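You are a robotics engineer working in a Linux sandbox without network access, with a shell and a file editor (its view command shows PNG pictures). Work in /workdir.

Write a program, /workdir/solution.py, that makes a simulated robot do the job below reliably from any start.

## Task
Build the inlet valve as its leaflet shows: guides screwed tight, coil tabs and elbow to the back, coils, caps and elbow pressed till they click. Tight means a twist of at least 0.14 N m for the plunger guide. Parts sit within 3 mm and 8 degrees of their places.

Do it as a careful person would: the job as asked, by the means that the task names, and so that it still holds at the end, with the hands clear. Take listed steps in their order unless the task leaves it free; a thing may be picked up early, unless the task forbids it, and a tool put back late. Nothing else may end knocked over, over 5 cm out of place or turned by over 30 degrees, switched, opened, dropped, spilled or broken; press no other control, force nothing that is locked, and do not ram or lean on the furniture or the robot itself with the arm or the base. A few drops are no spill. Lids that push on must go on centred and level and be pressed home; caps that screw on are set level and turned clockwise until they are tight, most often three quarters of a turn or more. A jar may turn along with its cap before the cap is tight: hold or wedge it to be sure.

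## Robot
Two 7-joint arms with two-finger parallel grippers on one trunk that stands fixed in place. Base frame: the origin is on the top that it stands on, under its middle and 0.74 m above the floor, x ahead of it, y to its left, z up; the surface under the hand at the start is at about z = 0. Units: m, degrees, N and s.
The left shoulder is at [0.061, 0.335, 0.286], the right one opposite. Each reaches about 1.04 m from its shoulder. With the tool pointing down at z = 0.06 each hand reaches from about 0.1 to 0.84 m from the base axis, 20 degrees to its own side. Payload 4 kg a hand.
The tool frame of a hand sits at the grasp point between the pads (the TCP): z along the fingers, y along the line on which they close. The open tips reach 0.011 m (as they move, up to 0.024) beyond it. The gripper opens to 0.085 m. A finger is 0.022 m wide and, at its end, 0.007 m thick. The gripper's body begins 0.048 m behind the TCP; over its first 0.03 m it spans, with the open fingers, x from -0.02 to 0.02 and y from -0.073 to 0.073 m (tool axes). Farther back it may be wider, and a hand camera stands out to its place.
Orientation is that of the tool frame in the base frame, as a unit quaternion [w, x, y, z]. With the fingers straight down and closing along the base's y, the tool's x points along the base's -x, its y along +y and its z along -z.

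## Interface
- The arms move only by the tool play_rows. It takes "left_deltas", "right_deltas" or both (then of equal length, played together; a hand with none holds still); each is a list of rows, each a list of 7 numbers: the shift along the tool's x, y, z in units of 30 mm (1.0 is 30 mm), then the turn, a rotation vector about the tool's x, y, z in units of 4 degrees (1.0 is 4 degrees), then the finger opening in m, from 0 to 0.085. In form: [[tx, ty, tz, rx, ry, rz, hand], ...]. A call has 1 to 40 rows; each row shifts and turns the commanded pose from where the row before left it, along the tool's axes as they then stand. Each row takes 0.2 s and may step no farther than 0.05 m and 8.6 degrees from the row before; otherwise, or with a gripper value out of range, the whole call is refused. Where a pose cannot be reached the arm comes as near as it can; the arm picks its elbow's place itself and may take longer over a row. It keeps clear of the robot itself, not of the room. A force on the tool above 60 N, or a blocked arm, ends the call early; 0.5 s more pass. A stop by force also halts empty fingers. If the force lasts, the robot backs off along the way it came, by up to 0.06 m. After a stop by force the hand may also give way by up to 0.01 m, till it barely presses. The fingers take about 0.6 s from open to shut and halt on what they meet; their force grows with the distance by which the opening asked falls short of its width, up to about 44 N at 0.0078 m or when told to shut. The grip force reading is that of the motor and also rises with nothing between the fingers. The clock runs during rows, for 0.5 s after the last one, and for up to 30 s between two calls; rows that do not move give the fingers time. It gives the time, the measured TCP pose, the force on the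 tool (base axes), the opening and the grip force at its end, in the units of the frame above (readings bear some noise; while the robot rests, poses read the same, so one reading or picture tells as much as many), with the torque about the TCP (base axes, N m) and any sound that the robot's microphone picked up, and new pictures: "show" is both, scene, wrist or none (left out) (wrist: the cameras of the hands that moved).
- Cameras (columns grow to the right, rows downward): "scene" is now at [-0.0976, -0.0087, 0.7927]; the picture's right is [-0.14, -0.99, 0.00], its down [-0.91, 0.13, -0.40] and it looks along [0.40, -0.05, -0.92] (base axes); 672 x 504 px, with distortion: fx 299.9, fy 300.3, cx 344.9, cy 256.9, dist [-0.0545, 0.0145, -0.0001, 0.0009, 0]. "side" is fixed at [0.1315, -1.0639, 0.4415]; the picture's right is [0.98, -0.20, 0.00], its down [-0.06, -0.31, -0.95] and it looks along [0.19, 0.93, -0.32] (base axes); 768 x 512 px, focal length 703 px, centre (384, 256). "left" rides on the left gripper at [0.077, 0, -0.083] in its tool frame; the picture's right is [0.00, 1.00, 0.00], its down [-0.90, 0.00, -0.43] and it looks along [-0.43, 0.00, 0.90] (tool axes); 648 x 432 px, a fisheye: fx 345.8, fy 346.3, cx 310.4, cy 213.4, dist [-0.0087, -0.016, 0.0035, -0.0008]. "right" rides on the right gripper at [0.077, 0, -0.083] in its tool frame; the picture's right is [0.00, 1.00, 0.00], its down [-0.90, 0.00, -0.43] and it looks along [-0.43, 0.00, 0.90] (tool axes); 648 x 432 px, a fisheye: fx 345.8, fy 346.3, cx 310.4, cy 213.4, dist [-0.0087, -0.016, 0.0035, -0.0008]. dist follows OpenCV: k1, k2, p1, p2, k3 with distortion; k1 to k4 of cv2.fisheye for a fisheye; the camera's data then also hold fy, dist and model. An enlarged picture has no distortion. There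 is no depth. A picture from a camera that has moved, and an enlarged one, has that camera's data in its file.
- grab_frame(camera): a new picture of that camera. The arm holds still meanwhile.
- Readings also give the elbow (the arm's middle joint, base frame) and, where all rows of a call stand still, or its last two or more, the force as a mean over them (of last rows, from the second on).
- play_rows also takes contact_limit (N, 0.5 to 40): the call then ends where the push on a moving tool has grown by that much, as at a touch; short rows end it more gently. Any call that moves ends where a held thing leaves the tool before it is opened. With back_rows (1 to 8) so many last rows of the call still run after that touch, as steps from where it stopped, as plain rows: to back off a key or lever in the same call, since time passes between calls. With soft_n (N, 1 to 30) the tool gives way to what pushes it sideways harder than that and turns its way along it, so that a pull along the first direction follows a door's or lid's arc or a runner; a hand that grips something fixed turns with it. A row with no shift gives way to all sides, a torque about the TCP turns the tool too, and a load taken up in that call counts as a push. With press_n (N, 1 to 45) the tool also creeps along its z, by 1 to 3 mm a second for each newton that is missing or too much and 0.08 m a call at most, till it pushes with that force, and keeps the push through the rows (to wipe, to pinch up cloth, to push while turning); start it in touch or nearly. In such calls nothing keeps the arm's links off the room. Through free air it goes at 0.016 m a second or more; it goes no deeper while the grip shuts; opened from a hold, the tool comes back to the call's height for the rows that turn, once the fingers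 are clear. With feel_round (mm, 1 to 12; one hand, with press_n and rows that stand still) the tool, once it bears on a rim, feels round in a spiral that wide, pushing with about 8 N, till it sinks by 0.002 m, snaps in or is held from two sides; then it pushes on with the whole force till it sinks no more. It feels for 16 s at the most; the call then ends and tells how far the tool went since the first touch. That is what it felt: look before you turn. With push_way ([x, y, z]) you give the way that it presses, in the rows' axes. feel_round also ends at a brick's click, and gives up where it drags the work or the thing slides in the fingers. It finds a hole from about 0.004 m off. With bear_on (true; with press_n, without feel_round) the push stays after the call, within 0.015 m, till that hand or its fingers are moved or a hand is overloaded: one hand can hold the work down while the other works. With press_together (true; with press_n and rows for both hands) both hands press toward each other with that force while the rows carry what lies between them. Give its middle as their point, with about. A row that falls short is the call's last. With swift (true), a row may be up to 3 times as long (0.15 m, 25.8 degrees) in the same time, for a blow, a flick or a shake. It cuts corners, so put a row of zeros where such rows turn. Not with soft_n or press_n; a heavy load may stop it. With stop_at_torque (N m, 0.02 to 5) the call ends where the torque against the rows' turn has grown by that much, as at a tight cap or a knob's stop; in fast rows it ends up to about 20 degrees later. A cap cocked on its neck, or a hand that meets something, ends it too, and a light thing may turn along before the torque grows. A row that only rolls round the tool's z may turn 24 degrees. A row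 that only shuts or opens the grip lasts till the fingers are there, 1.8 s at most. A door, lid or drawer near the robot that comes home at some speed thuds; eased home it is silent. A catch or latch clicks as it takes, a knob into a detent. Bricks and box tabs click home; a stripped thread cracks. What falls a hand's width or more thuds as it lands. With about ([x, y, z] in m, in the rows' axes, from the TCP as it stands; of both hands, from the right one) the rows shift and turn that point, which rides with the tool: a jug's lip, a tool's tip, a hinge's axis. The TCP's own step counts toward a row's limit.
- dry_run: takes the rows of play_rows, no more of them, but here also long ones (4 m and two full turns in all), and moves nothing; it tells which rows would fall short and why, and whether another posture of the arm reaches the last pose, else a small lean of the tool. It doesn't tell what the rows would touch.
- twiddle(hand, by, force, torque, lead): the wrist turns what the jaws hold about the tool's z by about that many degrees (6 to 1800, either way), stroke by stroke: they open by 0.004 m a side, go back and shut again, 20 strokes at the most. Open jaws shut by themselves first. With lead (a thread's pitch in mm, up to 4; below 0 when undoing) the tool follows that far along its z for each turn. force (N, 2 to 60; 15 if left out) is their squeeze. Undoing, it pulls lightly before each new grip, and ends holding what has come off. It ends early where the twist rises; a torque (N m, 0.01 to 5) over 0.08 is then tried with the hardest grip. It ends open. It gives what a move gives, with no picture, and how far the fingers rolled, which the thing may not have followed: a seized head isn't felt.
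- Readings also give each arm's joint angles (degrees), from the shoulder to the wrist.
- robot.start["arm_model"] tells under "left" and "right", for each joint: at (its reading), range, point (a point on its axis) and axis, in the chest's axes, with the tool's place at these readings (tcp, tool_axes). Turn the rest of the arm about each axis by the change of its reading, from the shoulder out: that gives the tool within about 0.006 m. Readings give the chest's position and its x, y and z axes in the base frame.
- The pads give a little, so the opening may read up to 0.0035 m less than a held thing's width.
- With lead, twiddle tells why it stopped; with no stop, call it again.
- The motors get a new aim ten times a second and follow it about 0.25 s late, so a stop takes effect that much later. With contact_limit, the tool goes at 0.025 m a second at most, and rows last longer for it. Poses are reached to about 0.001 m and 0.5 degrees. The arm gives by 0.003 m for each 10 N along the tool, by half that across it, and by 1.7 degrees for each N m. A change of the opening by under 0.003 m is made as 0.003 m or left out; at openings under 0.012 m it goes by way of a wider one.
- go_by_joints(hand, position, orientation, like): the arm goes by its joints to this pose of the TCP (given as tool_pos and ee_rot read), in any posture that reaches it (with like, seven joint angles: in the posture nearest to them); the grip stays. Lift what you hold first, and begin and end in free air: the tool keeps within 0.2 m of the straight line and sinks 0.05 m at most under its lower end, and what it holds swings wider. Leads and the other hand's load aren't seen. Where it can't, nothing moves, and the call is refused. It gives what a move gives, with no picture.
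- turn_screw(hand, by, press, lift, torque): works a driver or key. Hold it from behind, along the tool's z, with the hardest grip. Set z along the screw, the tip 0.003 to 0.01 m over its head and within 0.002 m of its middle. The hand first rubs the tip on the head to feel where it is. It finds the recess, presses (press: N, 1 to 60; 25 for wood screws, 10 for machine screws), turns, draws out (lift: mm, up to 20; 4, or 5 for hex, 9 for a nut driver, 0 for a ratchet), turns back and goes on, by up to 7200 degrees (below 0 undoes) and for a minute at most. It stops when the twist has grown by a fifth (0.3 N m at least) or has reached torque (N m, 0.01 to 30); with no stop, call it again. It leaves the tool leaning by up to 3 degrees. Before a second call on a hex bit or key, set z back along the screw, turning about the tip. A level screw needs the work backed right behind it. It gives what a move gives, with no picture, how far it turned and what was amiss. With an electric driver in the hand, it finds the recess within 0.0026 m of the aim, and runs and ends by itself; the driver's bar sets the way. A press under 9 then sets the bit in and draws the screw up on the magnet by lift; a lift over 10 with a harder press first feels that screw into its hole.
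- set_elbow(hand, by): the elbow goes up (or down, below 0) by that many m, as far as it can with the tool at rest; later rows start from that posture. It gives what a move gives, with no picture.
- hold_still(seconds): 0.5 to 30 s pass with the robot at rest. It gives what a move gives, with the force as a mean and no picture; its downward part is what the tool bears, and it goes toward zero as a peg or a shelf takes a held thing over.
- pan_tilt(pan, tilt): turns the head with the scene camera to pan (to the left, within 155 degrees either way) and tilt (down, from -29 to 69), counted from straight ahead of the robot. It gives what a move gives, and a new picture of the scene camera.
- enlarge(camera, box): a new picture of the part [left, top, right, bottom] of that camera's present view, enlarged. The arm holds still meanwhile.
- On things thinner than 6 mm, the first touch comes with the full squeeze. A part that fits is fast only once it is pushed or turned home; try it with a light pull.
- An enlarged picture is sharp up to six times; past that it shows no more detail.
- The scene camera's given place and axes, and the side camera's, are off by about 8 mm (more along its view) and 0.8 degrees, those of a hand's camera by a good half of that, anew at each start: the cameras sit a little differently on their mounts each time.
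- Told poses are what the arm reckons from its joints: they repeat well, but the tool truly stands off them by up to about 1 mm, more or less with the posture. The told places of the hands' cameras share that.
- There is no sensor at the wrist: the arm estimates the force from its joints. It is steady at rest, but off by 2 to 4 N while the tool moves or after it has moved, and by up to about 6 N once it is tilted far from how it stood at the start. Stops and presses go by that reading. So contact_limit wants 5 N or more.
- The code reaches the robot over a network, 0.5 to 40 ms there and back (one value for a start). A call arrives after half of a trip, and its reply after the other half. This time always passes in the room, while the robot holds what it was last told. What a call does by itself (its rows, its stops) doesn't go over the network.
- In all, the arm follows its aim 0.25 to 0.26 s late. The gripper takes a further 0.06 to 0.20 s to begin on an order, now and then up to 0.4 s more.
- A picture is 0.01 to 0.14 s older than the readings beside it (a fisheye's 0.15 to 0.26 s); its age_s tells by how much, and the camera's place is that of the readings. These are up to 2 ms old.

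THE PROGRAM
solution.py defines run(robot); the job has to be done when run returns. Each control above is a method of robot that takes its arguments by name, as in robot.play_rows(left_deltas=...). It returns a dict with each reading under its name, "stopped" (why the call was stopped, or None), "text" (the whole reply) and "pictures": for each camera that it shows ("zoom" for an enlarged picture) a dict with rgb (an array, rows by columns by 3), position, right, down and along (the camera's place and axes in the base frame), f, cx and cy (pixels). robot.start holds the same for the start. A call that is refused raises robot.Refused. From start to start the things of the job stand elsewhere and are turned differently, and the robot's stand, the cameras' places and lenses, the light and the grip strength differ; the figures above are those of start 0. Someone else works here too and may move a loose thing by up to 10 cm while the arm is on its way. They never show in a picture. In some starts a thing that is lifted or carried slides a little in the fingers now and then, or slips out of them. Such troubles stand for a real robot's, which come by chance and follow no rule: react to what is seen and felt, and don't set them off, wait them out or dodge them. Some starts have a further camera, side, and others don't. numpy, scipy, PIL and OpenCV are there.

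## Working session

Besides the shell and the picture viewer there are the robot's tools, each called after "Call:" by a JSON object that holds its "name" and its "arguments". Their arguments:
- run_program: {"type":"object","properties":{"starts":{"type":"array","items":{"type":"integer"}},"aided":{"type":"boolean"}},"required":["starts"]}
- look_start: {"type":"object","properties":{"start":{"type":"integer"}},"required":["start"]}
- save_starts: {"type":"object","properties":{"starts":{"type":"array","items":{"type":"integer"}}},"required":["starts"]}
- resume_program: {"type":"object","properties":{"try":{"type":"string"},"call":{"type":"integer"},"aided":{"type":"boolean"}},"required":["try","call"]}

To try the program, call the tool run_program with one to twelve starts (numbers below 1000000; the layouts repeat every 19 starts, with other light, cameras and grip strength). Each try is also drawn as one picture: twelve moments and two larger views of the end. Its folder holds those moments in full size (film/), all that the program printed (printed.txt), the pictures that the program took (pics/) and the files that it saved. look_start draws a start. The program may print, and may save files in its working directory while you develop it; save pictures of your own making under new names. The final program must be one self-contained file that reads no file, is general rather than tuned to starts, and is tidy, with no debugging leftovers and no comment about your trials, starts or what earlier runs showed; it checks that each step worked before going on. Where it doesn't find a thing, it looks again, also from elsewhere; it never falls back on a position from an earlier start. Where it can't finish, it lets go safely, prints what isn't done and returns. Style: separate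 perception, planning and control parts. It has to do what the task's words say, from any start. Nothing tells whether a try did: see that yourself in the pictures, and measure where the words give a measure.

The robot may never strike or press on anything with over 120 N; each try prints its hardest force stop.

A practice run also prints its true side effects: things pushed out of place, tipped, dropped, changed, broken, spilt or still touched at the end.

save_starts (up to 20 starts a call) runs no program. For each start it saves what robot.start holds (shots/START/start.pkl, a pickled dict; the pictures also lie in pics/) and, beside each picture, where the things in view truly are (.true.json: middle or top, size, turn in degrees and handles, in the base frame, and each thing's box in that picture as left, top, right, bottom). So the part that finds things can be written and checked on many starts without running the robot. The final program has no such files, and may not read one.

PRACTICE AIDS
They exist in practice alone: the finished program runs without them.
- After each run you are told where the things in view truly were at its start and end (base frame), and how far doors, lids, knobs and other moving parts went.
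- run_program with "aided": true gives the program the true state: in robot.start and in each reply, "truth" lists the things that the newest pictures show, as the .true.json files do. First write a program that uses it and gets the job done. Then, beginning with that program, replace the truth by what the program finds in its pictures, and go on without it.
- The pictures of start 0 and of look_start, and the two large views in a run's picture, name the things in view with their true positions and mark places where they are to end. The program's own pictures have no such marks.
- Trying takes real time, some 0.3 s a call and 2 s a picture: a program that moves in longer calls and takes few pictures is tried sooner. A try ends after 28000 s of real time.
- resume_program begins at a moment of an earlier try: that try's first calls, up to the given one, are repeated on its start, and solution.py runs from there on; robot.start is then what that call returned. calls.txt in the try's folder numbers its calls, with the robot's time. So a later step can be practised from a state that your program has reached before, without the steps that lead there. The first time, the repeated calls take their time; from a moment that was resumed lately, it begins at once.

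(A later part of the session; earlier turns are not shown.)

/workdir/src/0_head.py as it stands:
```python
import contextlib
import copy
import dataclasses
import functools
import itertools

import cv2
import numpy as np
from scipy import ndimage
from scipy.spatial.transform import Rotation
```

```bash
        top = carry(thing.pose, np.vstack(thing.kind.model.lattices))[:, 2].max()
        height = max(top + 8 * MM - hand_cloud(plan.opening).lowest(tool), 25 * MM)
        arm.opening = plan.opening
        arm.travel(self.bench, raised(tool, height))
        view = arm.picture(self.bench, thing.middle, thing.radius + 20 * MM)
        view = view.behind(*self.bench.blinds(thing.middle, thing.radius))
        seen = fit_thing(thing, [view], (3, 2, 1), SLIDING)
        if seen.support < max(0.22, 0.55 * thing.support) or np.linalg.norm(seen.middle - thing.middle) > 4 * MM:
            raise Setback(f"the {thing.kind.name} is not where it was")
        tool = seen.pose @ plan.grip
        arm.settle(raised(tool, height))
        if arm.lower(tool) > 2.5 * MM:
            raise Setback(f"the hand met something on its way down to the {thing.kind.name}")
        width = arm.grip(plan.width - (2.5 * MM if thing.kind.delicate else 9 * MM))
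        self.bench.loose.remove(original)
        if not -4.5 * MM < width - plan.width < 1.5 * MM:
            arm.let_go(plan.opening)
            raise Setback(f"the fingers did not shut well on the {thing.kind.name}")
        arm.load, arm.held_width = Thing(thing.kind, inverse(plan.grip)), plan.width
        if arm.rise(height)["stopped"]:
            raise Setback(f"the {thing.kind.name} did not come up")

    def track_load(self, arm, view):
        load = follow_load(arm.load, view)
        if load is None:
            raise Setback(f"the {arm.load.kind.name} cannot be made out in the fingers")
        arm.load = load

    def hover(self, plan, goal_for, height, sight):
        """Brings the load over its goal, as pictures show both; returns the tool pose for the goal.

        goal_for() is the load's goal by the latest knowledge, and sight(view) adds to that.
        """
        arm = plan.arm
        tool = goal_for() @ inverse(arm.load.pose)
        for _ in range(4):
            arm.travel(self.bench, raised(tool, height))
            middle = carry(arm.pose, arm.load.middle)
            view = arm.picture(self.bench, middle - height / 2 * UP, 45 * MM + height / 3)
            self.track_load(arm, view)
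            sight(view.behind((arm.load.kind.model, arm.pose @ arm.load.pose)))
            tool = goal_for() @ inverse(arm.load.pose)
            if hand_cloud(plan.width).clearance(tool[None], self.bench.obstacles(arm.side))[0] < -1.5 * MM:
                raise Setback(f"the {arm.load.kind.name} has slid too far in the fingers")
            if arm.is_at(raised(tool, height), 3 * MM, 3):
                arm.settle(raised(tool, height))
                return tool
        raise Setback(f"the {arm.load.kind.name} does not keep still in the fingers")

    def put_down(self, plan):
        arm, kind = plan.arm, plan.thing.kind
        resting = Thing(kind, plan.goal)

        def check_spot(view):
            for thing in glimpse(view, self.bench):
                if thing.sure and np.linalg.norm(thing.middle - resting.middle) < thing.radius + resting.radius + 0.01:
                    self.scout.note([thing])
                    raise Setback(f"something lies where the {kind.name} was to go")

        tool = self.hover(plan, lambda: plan.goal, 25 * MM, check_spot)
        self.last_place = resting.middle
        if arm.lower(raised(tool, -0.5 * MM)) > 4 * MM:
            raise Setback(f"the {kind.name} met something on its way down")
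        arm.let_go(plan.release)
        arm.rise(2 * resting.radius)
        self.bench.loose.append(resting)

    def set_in(self, plan, step):
        arm, spun = plan.arm, inverse(self.bench.valve.pose) @ plan.goal
        self.last_place = plan.goal[:3, 3]
        for _ in range(3):
            tool = self.hover(plan, lambda: self.bench.valve.pose @ spun, step.clear + 8 * MM,
                              lambda view: self.scout.track_valve([view]))
            arm.lower(raised(tool, -1 * MM), step.entry + 4 * MM)
            if arm.pose[2, 3] - tool[2, 3] > step.proud:
                arm.press(9, 4, feel_round=3)
            if self.sits_in(arm, step):
                arm.let_go(plan.release)
                arm.rise(step.kind.height + 5 * MM)
                return
            arm.rise(tool[2, 3] + step.clear + 8 * MM - arm.pose[2, 3])
        raise Setback(f"the {step} does not go in")

    def sits_in(self, arm, step):
        """Whether the part, still in the fingers, is in its place as far as it goes with a light push."""
        view = arm.picture(self.bench, carry(arm.pose, arm.load.middle), 50 * MM)
        valve = self.scout.track_valve([view.behind((step.kind.model, arm.pose @ arm.load.pose))])
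        self.track_load(arm, view.behind(valve.body))
        across, height, tilt, turned = misfit(step, valve, arm.pose @ arm.load.pose)
        return across < 2.5 * MM and height < step.proud + 1.5 * MM and tilt < 7 and turned < 6

    def reach_over(self, step, height, opening, swing=0):
        """Brings upright fingers over a fitted part; returns the arm and its pose with the tips at that height."""
        valve = dataclasses.replace(self.bench.valve, kind=valve_with(self.scout.others(step)))
        arm, index = plan_upright(self.scout.arms, dataclasses.replace(self.bench, valve=valve), step, height, opening,
                                  self.dice, swing)
        above = step.kind.height + step.proud + 8 * MM - height + 5 * MM * (step.kind in COILS.values())
        self.scout.use(arm).opening = opening
        arm.travel(self.bench, raised(upright_poses(valve, step, height, opening)[index], above))
        valve = self.scout.track_valve([arm.picture(self.bench, carry(valve.pose, step.home[:3, 3]), 60 * MM)])
        tool = upright_poses(valve, step, height, opening)[index]
        arm.settle(raised(tool, above))
        return arm, tool

    def press_home(self, step):
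        """Presses on the part's top with the finger tips, ever harder, until it clicks."""
        arm, tool = self.reach_over(step, step.kind.height, step.kind.press_opening)
        arm.sounds.clear()
        if arm.lower(raised(tool, -1 * MM), step.proud + 3 * MM) > step.proud + 3 * MM:
            raise Setback(f"the fingers met the {step} too high up")
        for force in (18, 30, 45):
            if not clicked(arm.sounds):
                arm.press(force)
        if not clicked(arm.sounds):
            arm.follow([raised(arm.pose, -3 * MM)], MM)
        arm.rise(30 * MM)
        if not clicked(arm.sounds):
            raise Setback(f"the {step} did not click")

    def screw_home(self, step):
        """Spins the guide down by its stem."""
        stem = step.kind.holds[0].width
        arm, tool = self.reach_over(step, 34 * MM, stem + 9 * MM, swing=90)
        if arm.lower(tool) > 3 * MM:
            raise Setback(f"the fingers met the {step} on their way down")
        arm.grip(stem - 3 * MM)
        arm.play(np.tile([0, 0, 0, 0, 0, np.radians(7.5)], (12, 1)), press_n=6, stop_at_torque=0.3)
        for _ in range(5):
            reply = arm.call("twiddle", hand=arm.side, by=1260, force=20, torque=0.15, lead=THREAD_PITCH / MM)
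            arm.opening = float(arm.reading("width"))
            if abs(reply["fingers rolled"]) < 60 or arm.pose[2, 3] < tool[2, 3] - 8 * MM:
                break
        arm.grip(stem + 12 * MM)
        arm.rise(40 * MM)

    def tighten(self, step):
        """Turns the guide by its nut until the twist, read as the fingers let go, is well over what is asked."""
        nut = step.kind.holds[1].width
        arm, tool = self.reach_over(step, 7.5 * MM, nut + 8 * MM, swing=20)
        if arm.lower(tool) > 3 * MM:
            raise Setback(f"the fingers met the {step} on their way down")
        twist = 0.0
        for _ in range(8):
            arm.grip(nut - 4 * MM)
            arm.play(np.tile([0, 0, 0, 0, 0, np.radians(1)], (20, 1)), stop_at_torque=0.35)
            held = arm.reading("wrist_torque")[2]
            arm.grip(nut + 8 * MM)
            twist = held - arm.reading("wrist_torque")[2]
            if twist > 1.5 * TIGHT:
                break
            arm.settle(tool)
        arm.rise(60 * MM)
        if twist <= 1.5 * TIGHT:
            raise Setback(f"the {step} is not tight")

    def clear_hands(self):
        """After a setback: lifts the hands, and lays what they hold on the board."""
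        for arm in self.scout.arms:
            if not arm.parked:
                arm.rise(np.clip(0.12 - arm.cloud.lowest(arm.pose), 0, 70 * MM))
            if arm.load:
                self.last_place = carry(arm.pose, arm.load.middle)
                if arm.reading("grasp_force") > 8:
                    self.lay_aside(arm)
                arm.let_go(arm.held_width + 16 * MM)
                arm.rise(np.clip(0.1 - arm.cloud.lowest(arm.pose), 0, 70 * MM))

    def lay_aside(self, arm):
        spots, costs = free_spots(self.bench, Thing(arm.load.kind, arm.pose @ arm.load.pose))
        poses = (shifts(spots + 0.09 * UP)[:, None] @ turns("z", range(0, 360, 30)) @ TOOL_DOWN).reshape(-1, 4, 4)
        costs = np.repeat(costs, 12) + arm.kinematics.strain(poses) + self.dice(len(poses))
        costs[arm.cloud.clearance(raised(poses, -40 * MM), self.bench.obstacles(arm.side)[1:]) < 5 * MM] += 10
        arm.travel(self.bench, poses[costs.argmin()])
        arm.lower(raised(arm.pose, BOARD_TOP + 2 * MM - hand_cloud(arm.gap).lowest(arm.pose)), 45 * MM)
        self.last_place = arm.pose[:3, 3]


def clicked(sounds):
    return any("snap" in sound or "click" in sound for sound in sounds)
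E
cat > src/j_job.py <<'E'


# ======================================================================================
# The job: the leaflet's steps in their order, each checked before the next
# ======================================================================================

class Job:
    ATTEMPTS = 8

    def __init__(self, robot):
        self.scout = Scout(robot)
        self.fitter = Fitter(self.scout)
        self.done = []

    def persist(self, action, *arguments):
        """Repeats an action after each setback, with the hands cleared in between."""
        for attempt in range(self.ATTEMPTS):
            self.fitter.unrest = min(0.6 * attempt, 2.0)
            try:
                return action(attempt, *arguments)
            except Setback as setback:
                print(f"Setback: {setback}.")
                with contextlib.suppress(Setback):
                    if self.scout.bench:
                        self.fitter.clear_hands()
        raise Setback("too many setbacks")

    def run(self):
        self.persist(lambda attempt: self.scout.get_bearings())
        for step in LEAFLET:
            self.persist(self.do, step)
            self.done.append(step)

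    def do(self, attempt, step):
        if attempt:
            self.review(step)
        if step not in self.scout.fitted:
            self.bring(step, attempt)
            self.scout.set_fitted([*self.scout.fitted, step])
        if step.fastening == "click":
            self.fitter.press_home(step)
        elif step.fastening == "screw":
            self.fitter.screw_home(step)
            self.fitter.tighten(step)
        if not self.review(step):
            raise Setback(f"the {step} is not at home")

    def bring(self, step, attempt):
        """Finds a part, moves it until it is handy, and sets it in."""
        scout, fitter = self.scout, self.fitter
        for moves in range(5):
            thing = self.find(step, attempt)
            plan = plan_next(scout.arms, scout.bench, thing, step, fitter.dice, 2 + moves)
            if plan is None:
                raise Setback(f"there is no way to take the {thing.kind.name}")
            fitter.take(plan, thing)
            if plan.final:
                return fitter.set_in(plan, step)
            fitter.put_down(plan)
        raise Setback(f"the {step.kind.name} cannot be made handy")

    def find(self, step, attempt):
        """A part for the step, freshly seen from close by."""
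        scout, kind = self.scout, step.kind
        near = self.fitter.last_place
        for count in range(4):
            known = [thing for thing in scout.bench.loose if thing.kind is kind]
            if known:
                thing = known[-1 - attempt % len(known)]
                near = thing.middle
                found = [other for other in scout.inspect(near, thing) if other.kind is kind]
                if found:
                    return min(found, key=lambda other: np.linalg.norm(other.middle - near))
            scout.search(kind, near, count)
        raise Setback(f"no {kind.name} is to be seen")

    def review(self, step):
        """Looks whether the step's part is in the valve, and tells whether it is at home."""
        scout = self.scout
        views = scout.view_valve(step.home[:3, 3] + step.kind.height / 2 * UP, (30, 35))
        part = seated_part(step, scout.bench.valve, scout.others(step), views)
        across, height, tilt, turned = misfit(step, scout.bench.valve, part.pose)
        there = part.support > 0.3 and part.share > 0.1
        scout.set_fitted([*scout.others(step), *[step] * int(there)])
        return there and abs(height) < 2 * MM and across < 2 * MM and tilt < 6 and turned < 7

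    def finish(self):
        with contextlib.suppress(Setback):
            if self.scout.bench:
                self.fitter.clear_hands()
                self.scout.use(None)
        missing = [str(step) for step in LEAFLET if step not in self.done]
        print("Not done: " + ", ".join(missing) if missing else "The valve is built.")


def run(robot):
    job = Job(robot)
    try:
        job.run()
    except Setback as setback:
        print(f"Giving up: {setback}.")
    finally:
        job.finish()
E
python3 - <<'E'
def sub(path, old, new, count=1):
    s=open(path).read(); assert s.count(old)>=1, (path, old); open(path,'w').write(s.replace(old,new,count))
sub('/workdir/src/0_head.py','import copy','import contextlib\nimport copy')
c='/workdir/src/b_catalogue.py'
sub(c,'''    unsteady: float = 0.0 ''','''    press_opening: float = 0.0  # the opening at which both finger tips bear on its top
    unsteady: float = 0.0 ''')
sub(c,'(along_axis(32, 0, 32),), False, 32 * MM)','(along_axis(32, 0, 32),), False, 32 * MM,\n                press_opening=18 * MM)')
sub(c,'PLATE_HALF, PLATE_TOP = np.array([65, 71]) * MM, 14 * MM\n','PLATE_HALF, PLATE_TOP = np.array([65, 71]) * MM, 14 * MM\nTHREAD_PITCH = 1.5 * MM\nTIGHT = 0.14                    # N m\n')
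E
cat > dev/rec.py <<'E'


# ---- development only ----
import pickle, time, traceback
np.set_printoptions(precision=2, suppress=True, linewidth=200)
LOG, TXT, NOW = [], open('log.txt', 'w'), dict(t=0.0, n=0, truth=None)
def say(*a): print('%6.1f %4.0f' % (NOW['t'], time.process_time()), *a, file=TXT, flush=True)
def mm(x): return np.round(np.array(x) * 1000, 1)
def mv(a, b): return (move_between(a, b) * [1e3, 1e3, 1e3, 57.3, 57.3, 57.3]).round(1)
def tell(t): return 'None' if t is None else '%s@%s tilt %.0f hd %.0f sup %.2f sh %.2f' % (t.kind.name, mm(t.middle), t.tilt, heading(t.pose), t.support, t.share)
def wrap(owner, name, after=None, before=None):
    old = owner[name] if isinstance(owner, dict) else getattr(owner, name)
    def new(*a, **k):
        if before: before(*a, **k)
        r = old(*a, **k)
        if after: after(r, *a, **k)
        return r
    owner.__setitem__(name, new) if isinstance(owner, dict) else setattr(owner, name, new)
def on_call(r, arm, control, **k):
    NOW['t'] = r.get('t', NOW['t']); NOW['n'] += 1; NOW['truth'] = r.get('truth', NOW['truth'])
    opts = {a: b for a, b in k.items() if a not in ('left_deltas', 'right_deltas', 'hand', 'push_way', 'box', 'camera', 'position', 'orientation', 'like')}
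    if opts or r.get('stopped') or r.get('heard') or control == 'go_by_joints':
        say('  #%d' % NOW['n'], arm.side[0], control, opts, mm(arm.pose[:3, 3]), 'F', arm.reading('ft_force'), 'Tz', arm.reading('wrist_torque')[2], 'w', mm(arm.reading('width')), 'g', arm.reading('grasp_force'), 'STOP ' + r['stopped'][:70] if r.get('stopped') else '', 'HEARD %s' % r['heard'] if r.get('heard') else '', 'rolled %s' % r['fingers rolled'] if 'fingers rolled' in r else '')
def on_picture(view, arm, bench, target, radius):
    v = dict(view.__dict__); v['rgb'] = cv2.imencode('.jpg', np.ascontiguousarray(view.rgb), [1, 97, cv2.IMWRITE_JPEG_SAMPLING_FACTOR, 0x111111])[1].tobytes(); v['blinds'] = []; del v['slopes']
    view.index = len(LOG)
    LOG.append(dict(side=arm.side, view=v, truth=arm.readings.get('truth'), gap=arm.gap, target=target, board=bench.board, valve=bench.valve and bench.valve.pose, t=NOW['t'], fitted=[LEAFLET.index(s) for s in NOW['job'].scout.fitted], load=arm.load and (LOOSE_KINDS.index(arm.load.kind), arm.load.pose), fits=[]))
def mark(views, *things):
    for v in views: LOG[v.index]['fits'] += [(LOOSE_KINDS.index(t.kind), t.pose) for t in things if t]
    return 'v%s' % [v.index for v in views]
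def true_near(t):
    T = [x for x in NOW['truth'] or [] if t.kind.name.split()[-1] in x['name'] and x['name'] != 'plunger guide' * (t.kind is PLUNGER)]
    x = min(T, key=lambda x: np.linalg.norm(t.middle - x['centre']), default=None)
    return '' if x is None else 'TRUE %s tilt %s yaw %s' % (mm(x['centre']), x['tilt'], x['yaw'])
G = globals()
wrap(Arm, 'call', on_call); wrap(Arm, 'picture', on_picture)
wrap(Arm, 'grip', lambda r, arm, o: say('  grip', mm(o), '->', mm(r), 'g', arm.reading('grasp_force'), 'F', arm.reading('ft_force'), 'Tz', arm.reading('wrist_torque')[2]))
wrap(Job, 'run', before=lambda job: NOW.update(job=job))
wrap(Job, 'do', before=lambda job, a, step: say('=== DO', step, 'attempt', a, 'call', NOW['n']))
wrap(Setback, '__init__', before=lambda e, m: say('!!! SETBACK', m, 'call', NOW['n']))
wrap(G, 'calibrate', lambda r, views, v: say('calibrate', mv(np.eye(4), r[0]), tell(r[1])))
wrap(G, 'study', lambda r, views, b: say('study', mark(views, *r), '; '.join(tell(t) for t in r if t.kind not in HOLDERS)))
wrap(G, 'glimpse', lambda r, view, b: mark([view], *r))
wrap(Scout, 'take_stock', lambda r, s, v: say('stock', 'wanting', {k.name: s.wanting(k) for k in LOOSE_KINDS if k not in HOLDERS and s.wanting(k)}))
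wrap(G, 'plan_next', lambda p, *a: say('plan', p and '%s final %s lean %.0f/%.0f open %s/%s cost %.1f goal %s grip %s' % (p.arm.side, p.final, lean(p.thing.pose @ p.grip), lean(p.goal @ p.grip), mm(p.opening), mm(p.release), p.cost, mm(p.goal[:3, 3]), mm(p.grip[:3, 3])), p and true_near(p.thing)))
wrap(G, 'follow_valve', lambda r, v, views: say('  valve', mark(views), r and mv(v.pose, r.pose)[[0, 1, 2, 5]], r and round(r.support, 2)))
wrap(G, 'follow_load', lambda r, l, view: say('  load', mark([view], r and Thing(r.kind, view.tool @ r.pose)), r and mm(r.middle - l.middle), r and mv(l.pose, r.pose)[3:], r and round(r.support, 2)))
wrap(G, 'misfit', lambda r, *a: say('  misfit', mm(r[:2]), np.round(r[2:], 1)))
wrap(G, 'seated_part', lambda r, s, v, o, views: say('  seated', mark(views, r), tell(r), true_near(r)))
wrap(G, 'fit_thing', lambda r, t, views, reaches, loose, *a: reaches == (3, 2, 1) and loose is SLIDING and len(views) == 1 and say('  hoverfit', mark(views, r), mm(r.middle - t.middle), round(r.support, 2), 'was', round(t.support, 2)))
real_run = run
def run(robot):
    try: real_run(robot)
    except Exception: say(traceback.format_exc()); raise
    finally: say('END'); pickle.dump(LOG, open('log.pkl', 'wb'))
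E
python3 - <<'E'
s=open('/workdir/dev/data.py').read()
s=s.replace("l['view']=v\n","l['view']=v; v.slopes=functools.lru_cache(maxsize=4)(functools.partial(colour_slopes,v.rgb)); v.blinds=[(hand_shape(round(l.get('gap',.085)/MM))[0],v.tool)]\n",1)
open('/workdir/dev/data.py','w').write(s)
E
cat > dev/sv.py <<'E'
"""sv.py run i j k ... : montage of logged views with their fits -> pics/a.png"""
import sys; sys.path.insert(0,'dev')
from data import *
L=load(sys.argv[1]); ims=[]; idx=[int(a) for a in sys.argv[2:] if a.isdigit()]
for i in idx:
    l=L[i]; im=bgr(l['view'])
    if '-raw' not in sys.argv:
        for k,p in l['fits']: draw(im,l['view'],LOOSE_KINDS[k].model,p)
    if '-v' in sys.argv: draw(im,l['view'],valve_with(tuple(LEAFLET[k] for k in l['fitted'])).model,l['valve'],(255,0,255))
    cv2.putText(im,str(i),(4,24),0,.9,(0,255,0),2); ims.append(im)
n=min(len(ims),4 if len(ims)<13 else 6); mont(ims,'pics/a.png',n,min(648,1900//n))
E
sh build.sh dev/rec.py && python3 -c "import solution" && python3 -m pyflakes lib.py 2>&1 | head
```

```text
2253 solution.py
python3.13: No module named pyflakes
```

```bash
cd /workdir; ls; wc -l src/*.py dev/*.py; cat build.sh
```

```text
build.sh
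dev
exp
lib.py
lm.py
log.txt
mont.py
pics
pr.sh
runs
shots
solution.py
src
start0
    12 src/0_head.py
   355 src/a_geometry.py
   222 src/b_catalogue.py
   151 src/c_views.py
    90 src/d_bench.py
    89 src/d_finding.py
   203 src/d_spotting.py
    90 src/d_studying.py
    67 src/e_kinematics.py
    71 src/f_planning.py
   241 src/f_plans.py
   153 src/g_control.py
   150 src/h_scouting.py
   201 src/i_handling.py
   103 src/j_job.py
    33 dev/collect.py
    36 dev/data.py
    55 dev/rec.py
    13 dev/show_spots.py
    11 dev/sv.py
     8 dev/t_board.py
    17 dev/t_cal.py
    32 dev/t_col.py
    26 dev/t_plan.py
    29 dev/t_spot.py
    12 dev/t_valve.py
  2470 total
#!/bin/sh
# build.sh            -> solution.py (final form)
# build.sh dev/x.py   -> solution.py with the dev file(s) appended
cd /workdir
cat src/0_head.py src/[a-z]_*.py > lib.py
cat lib.py "$@" > solution.py
python3 -c "import ast;ast.parse(open('solution.py').read())" && wc -l solution.py
```

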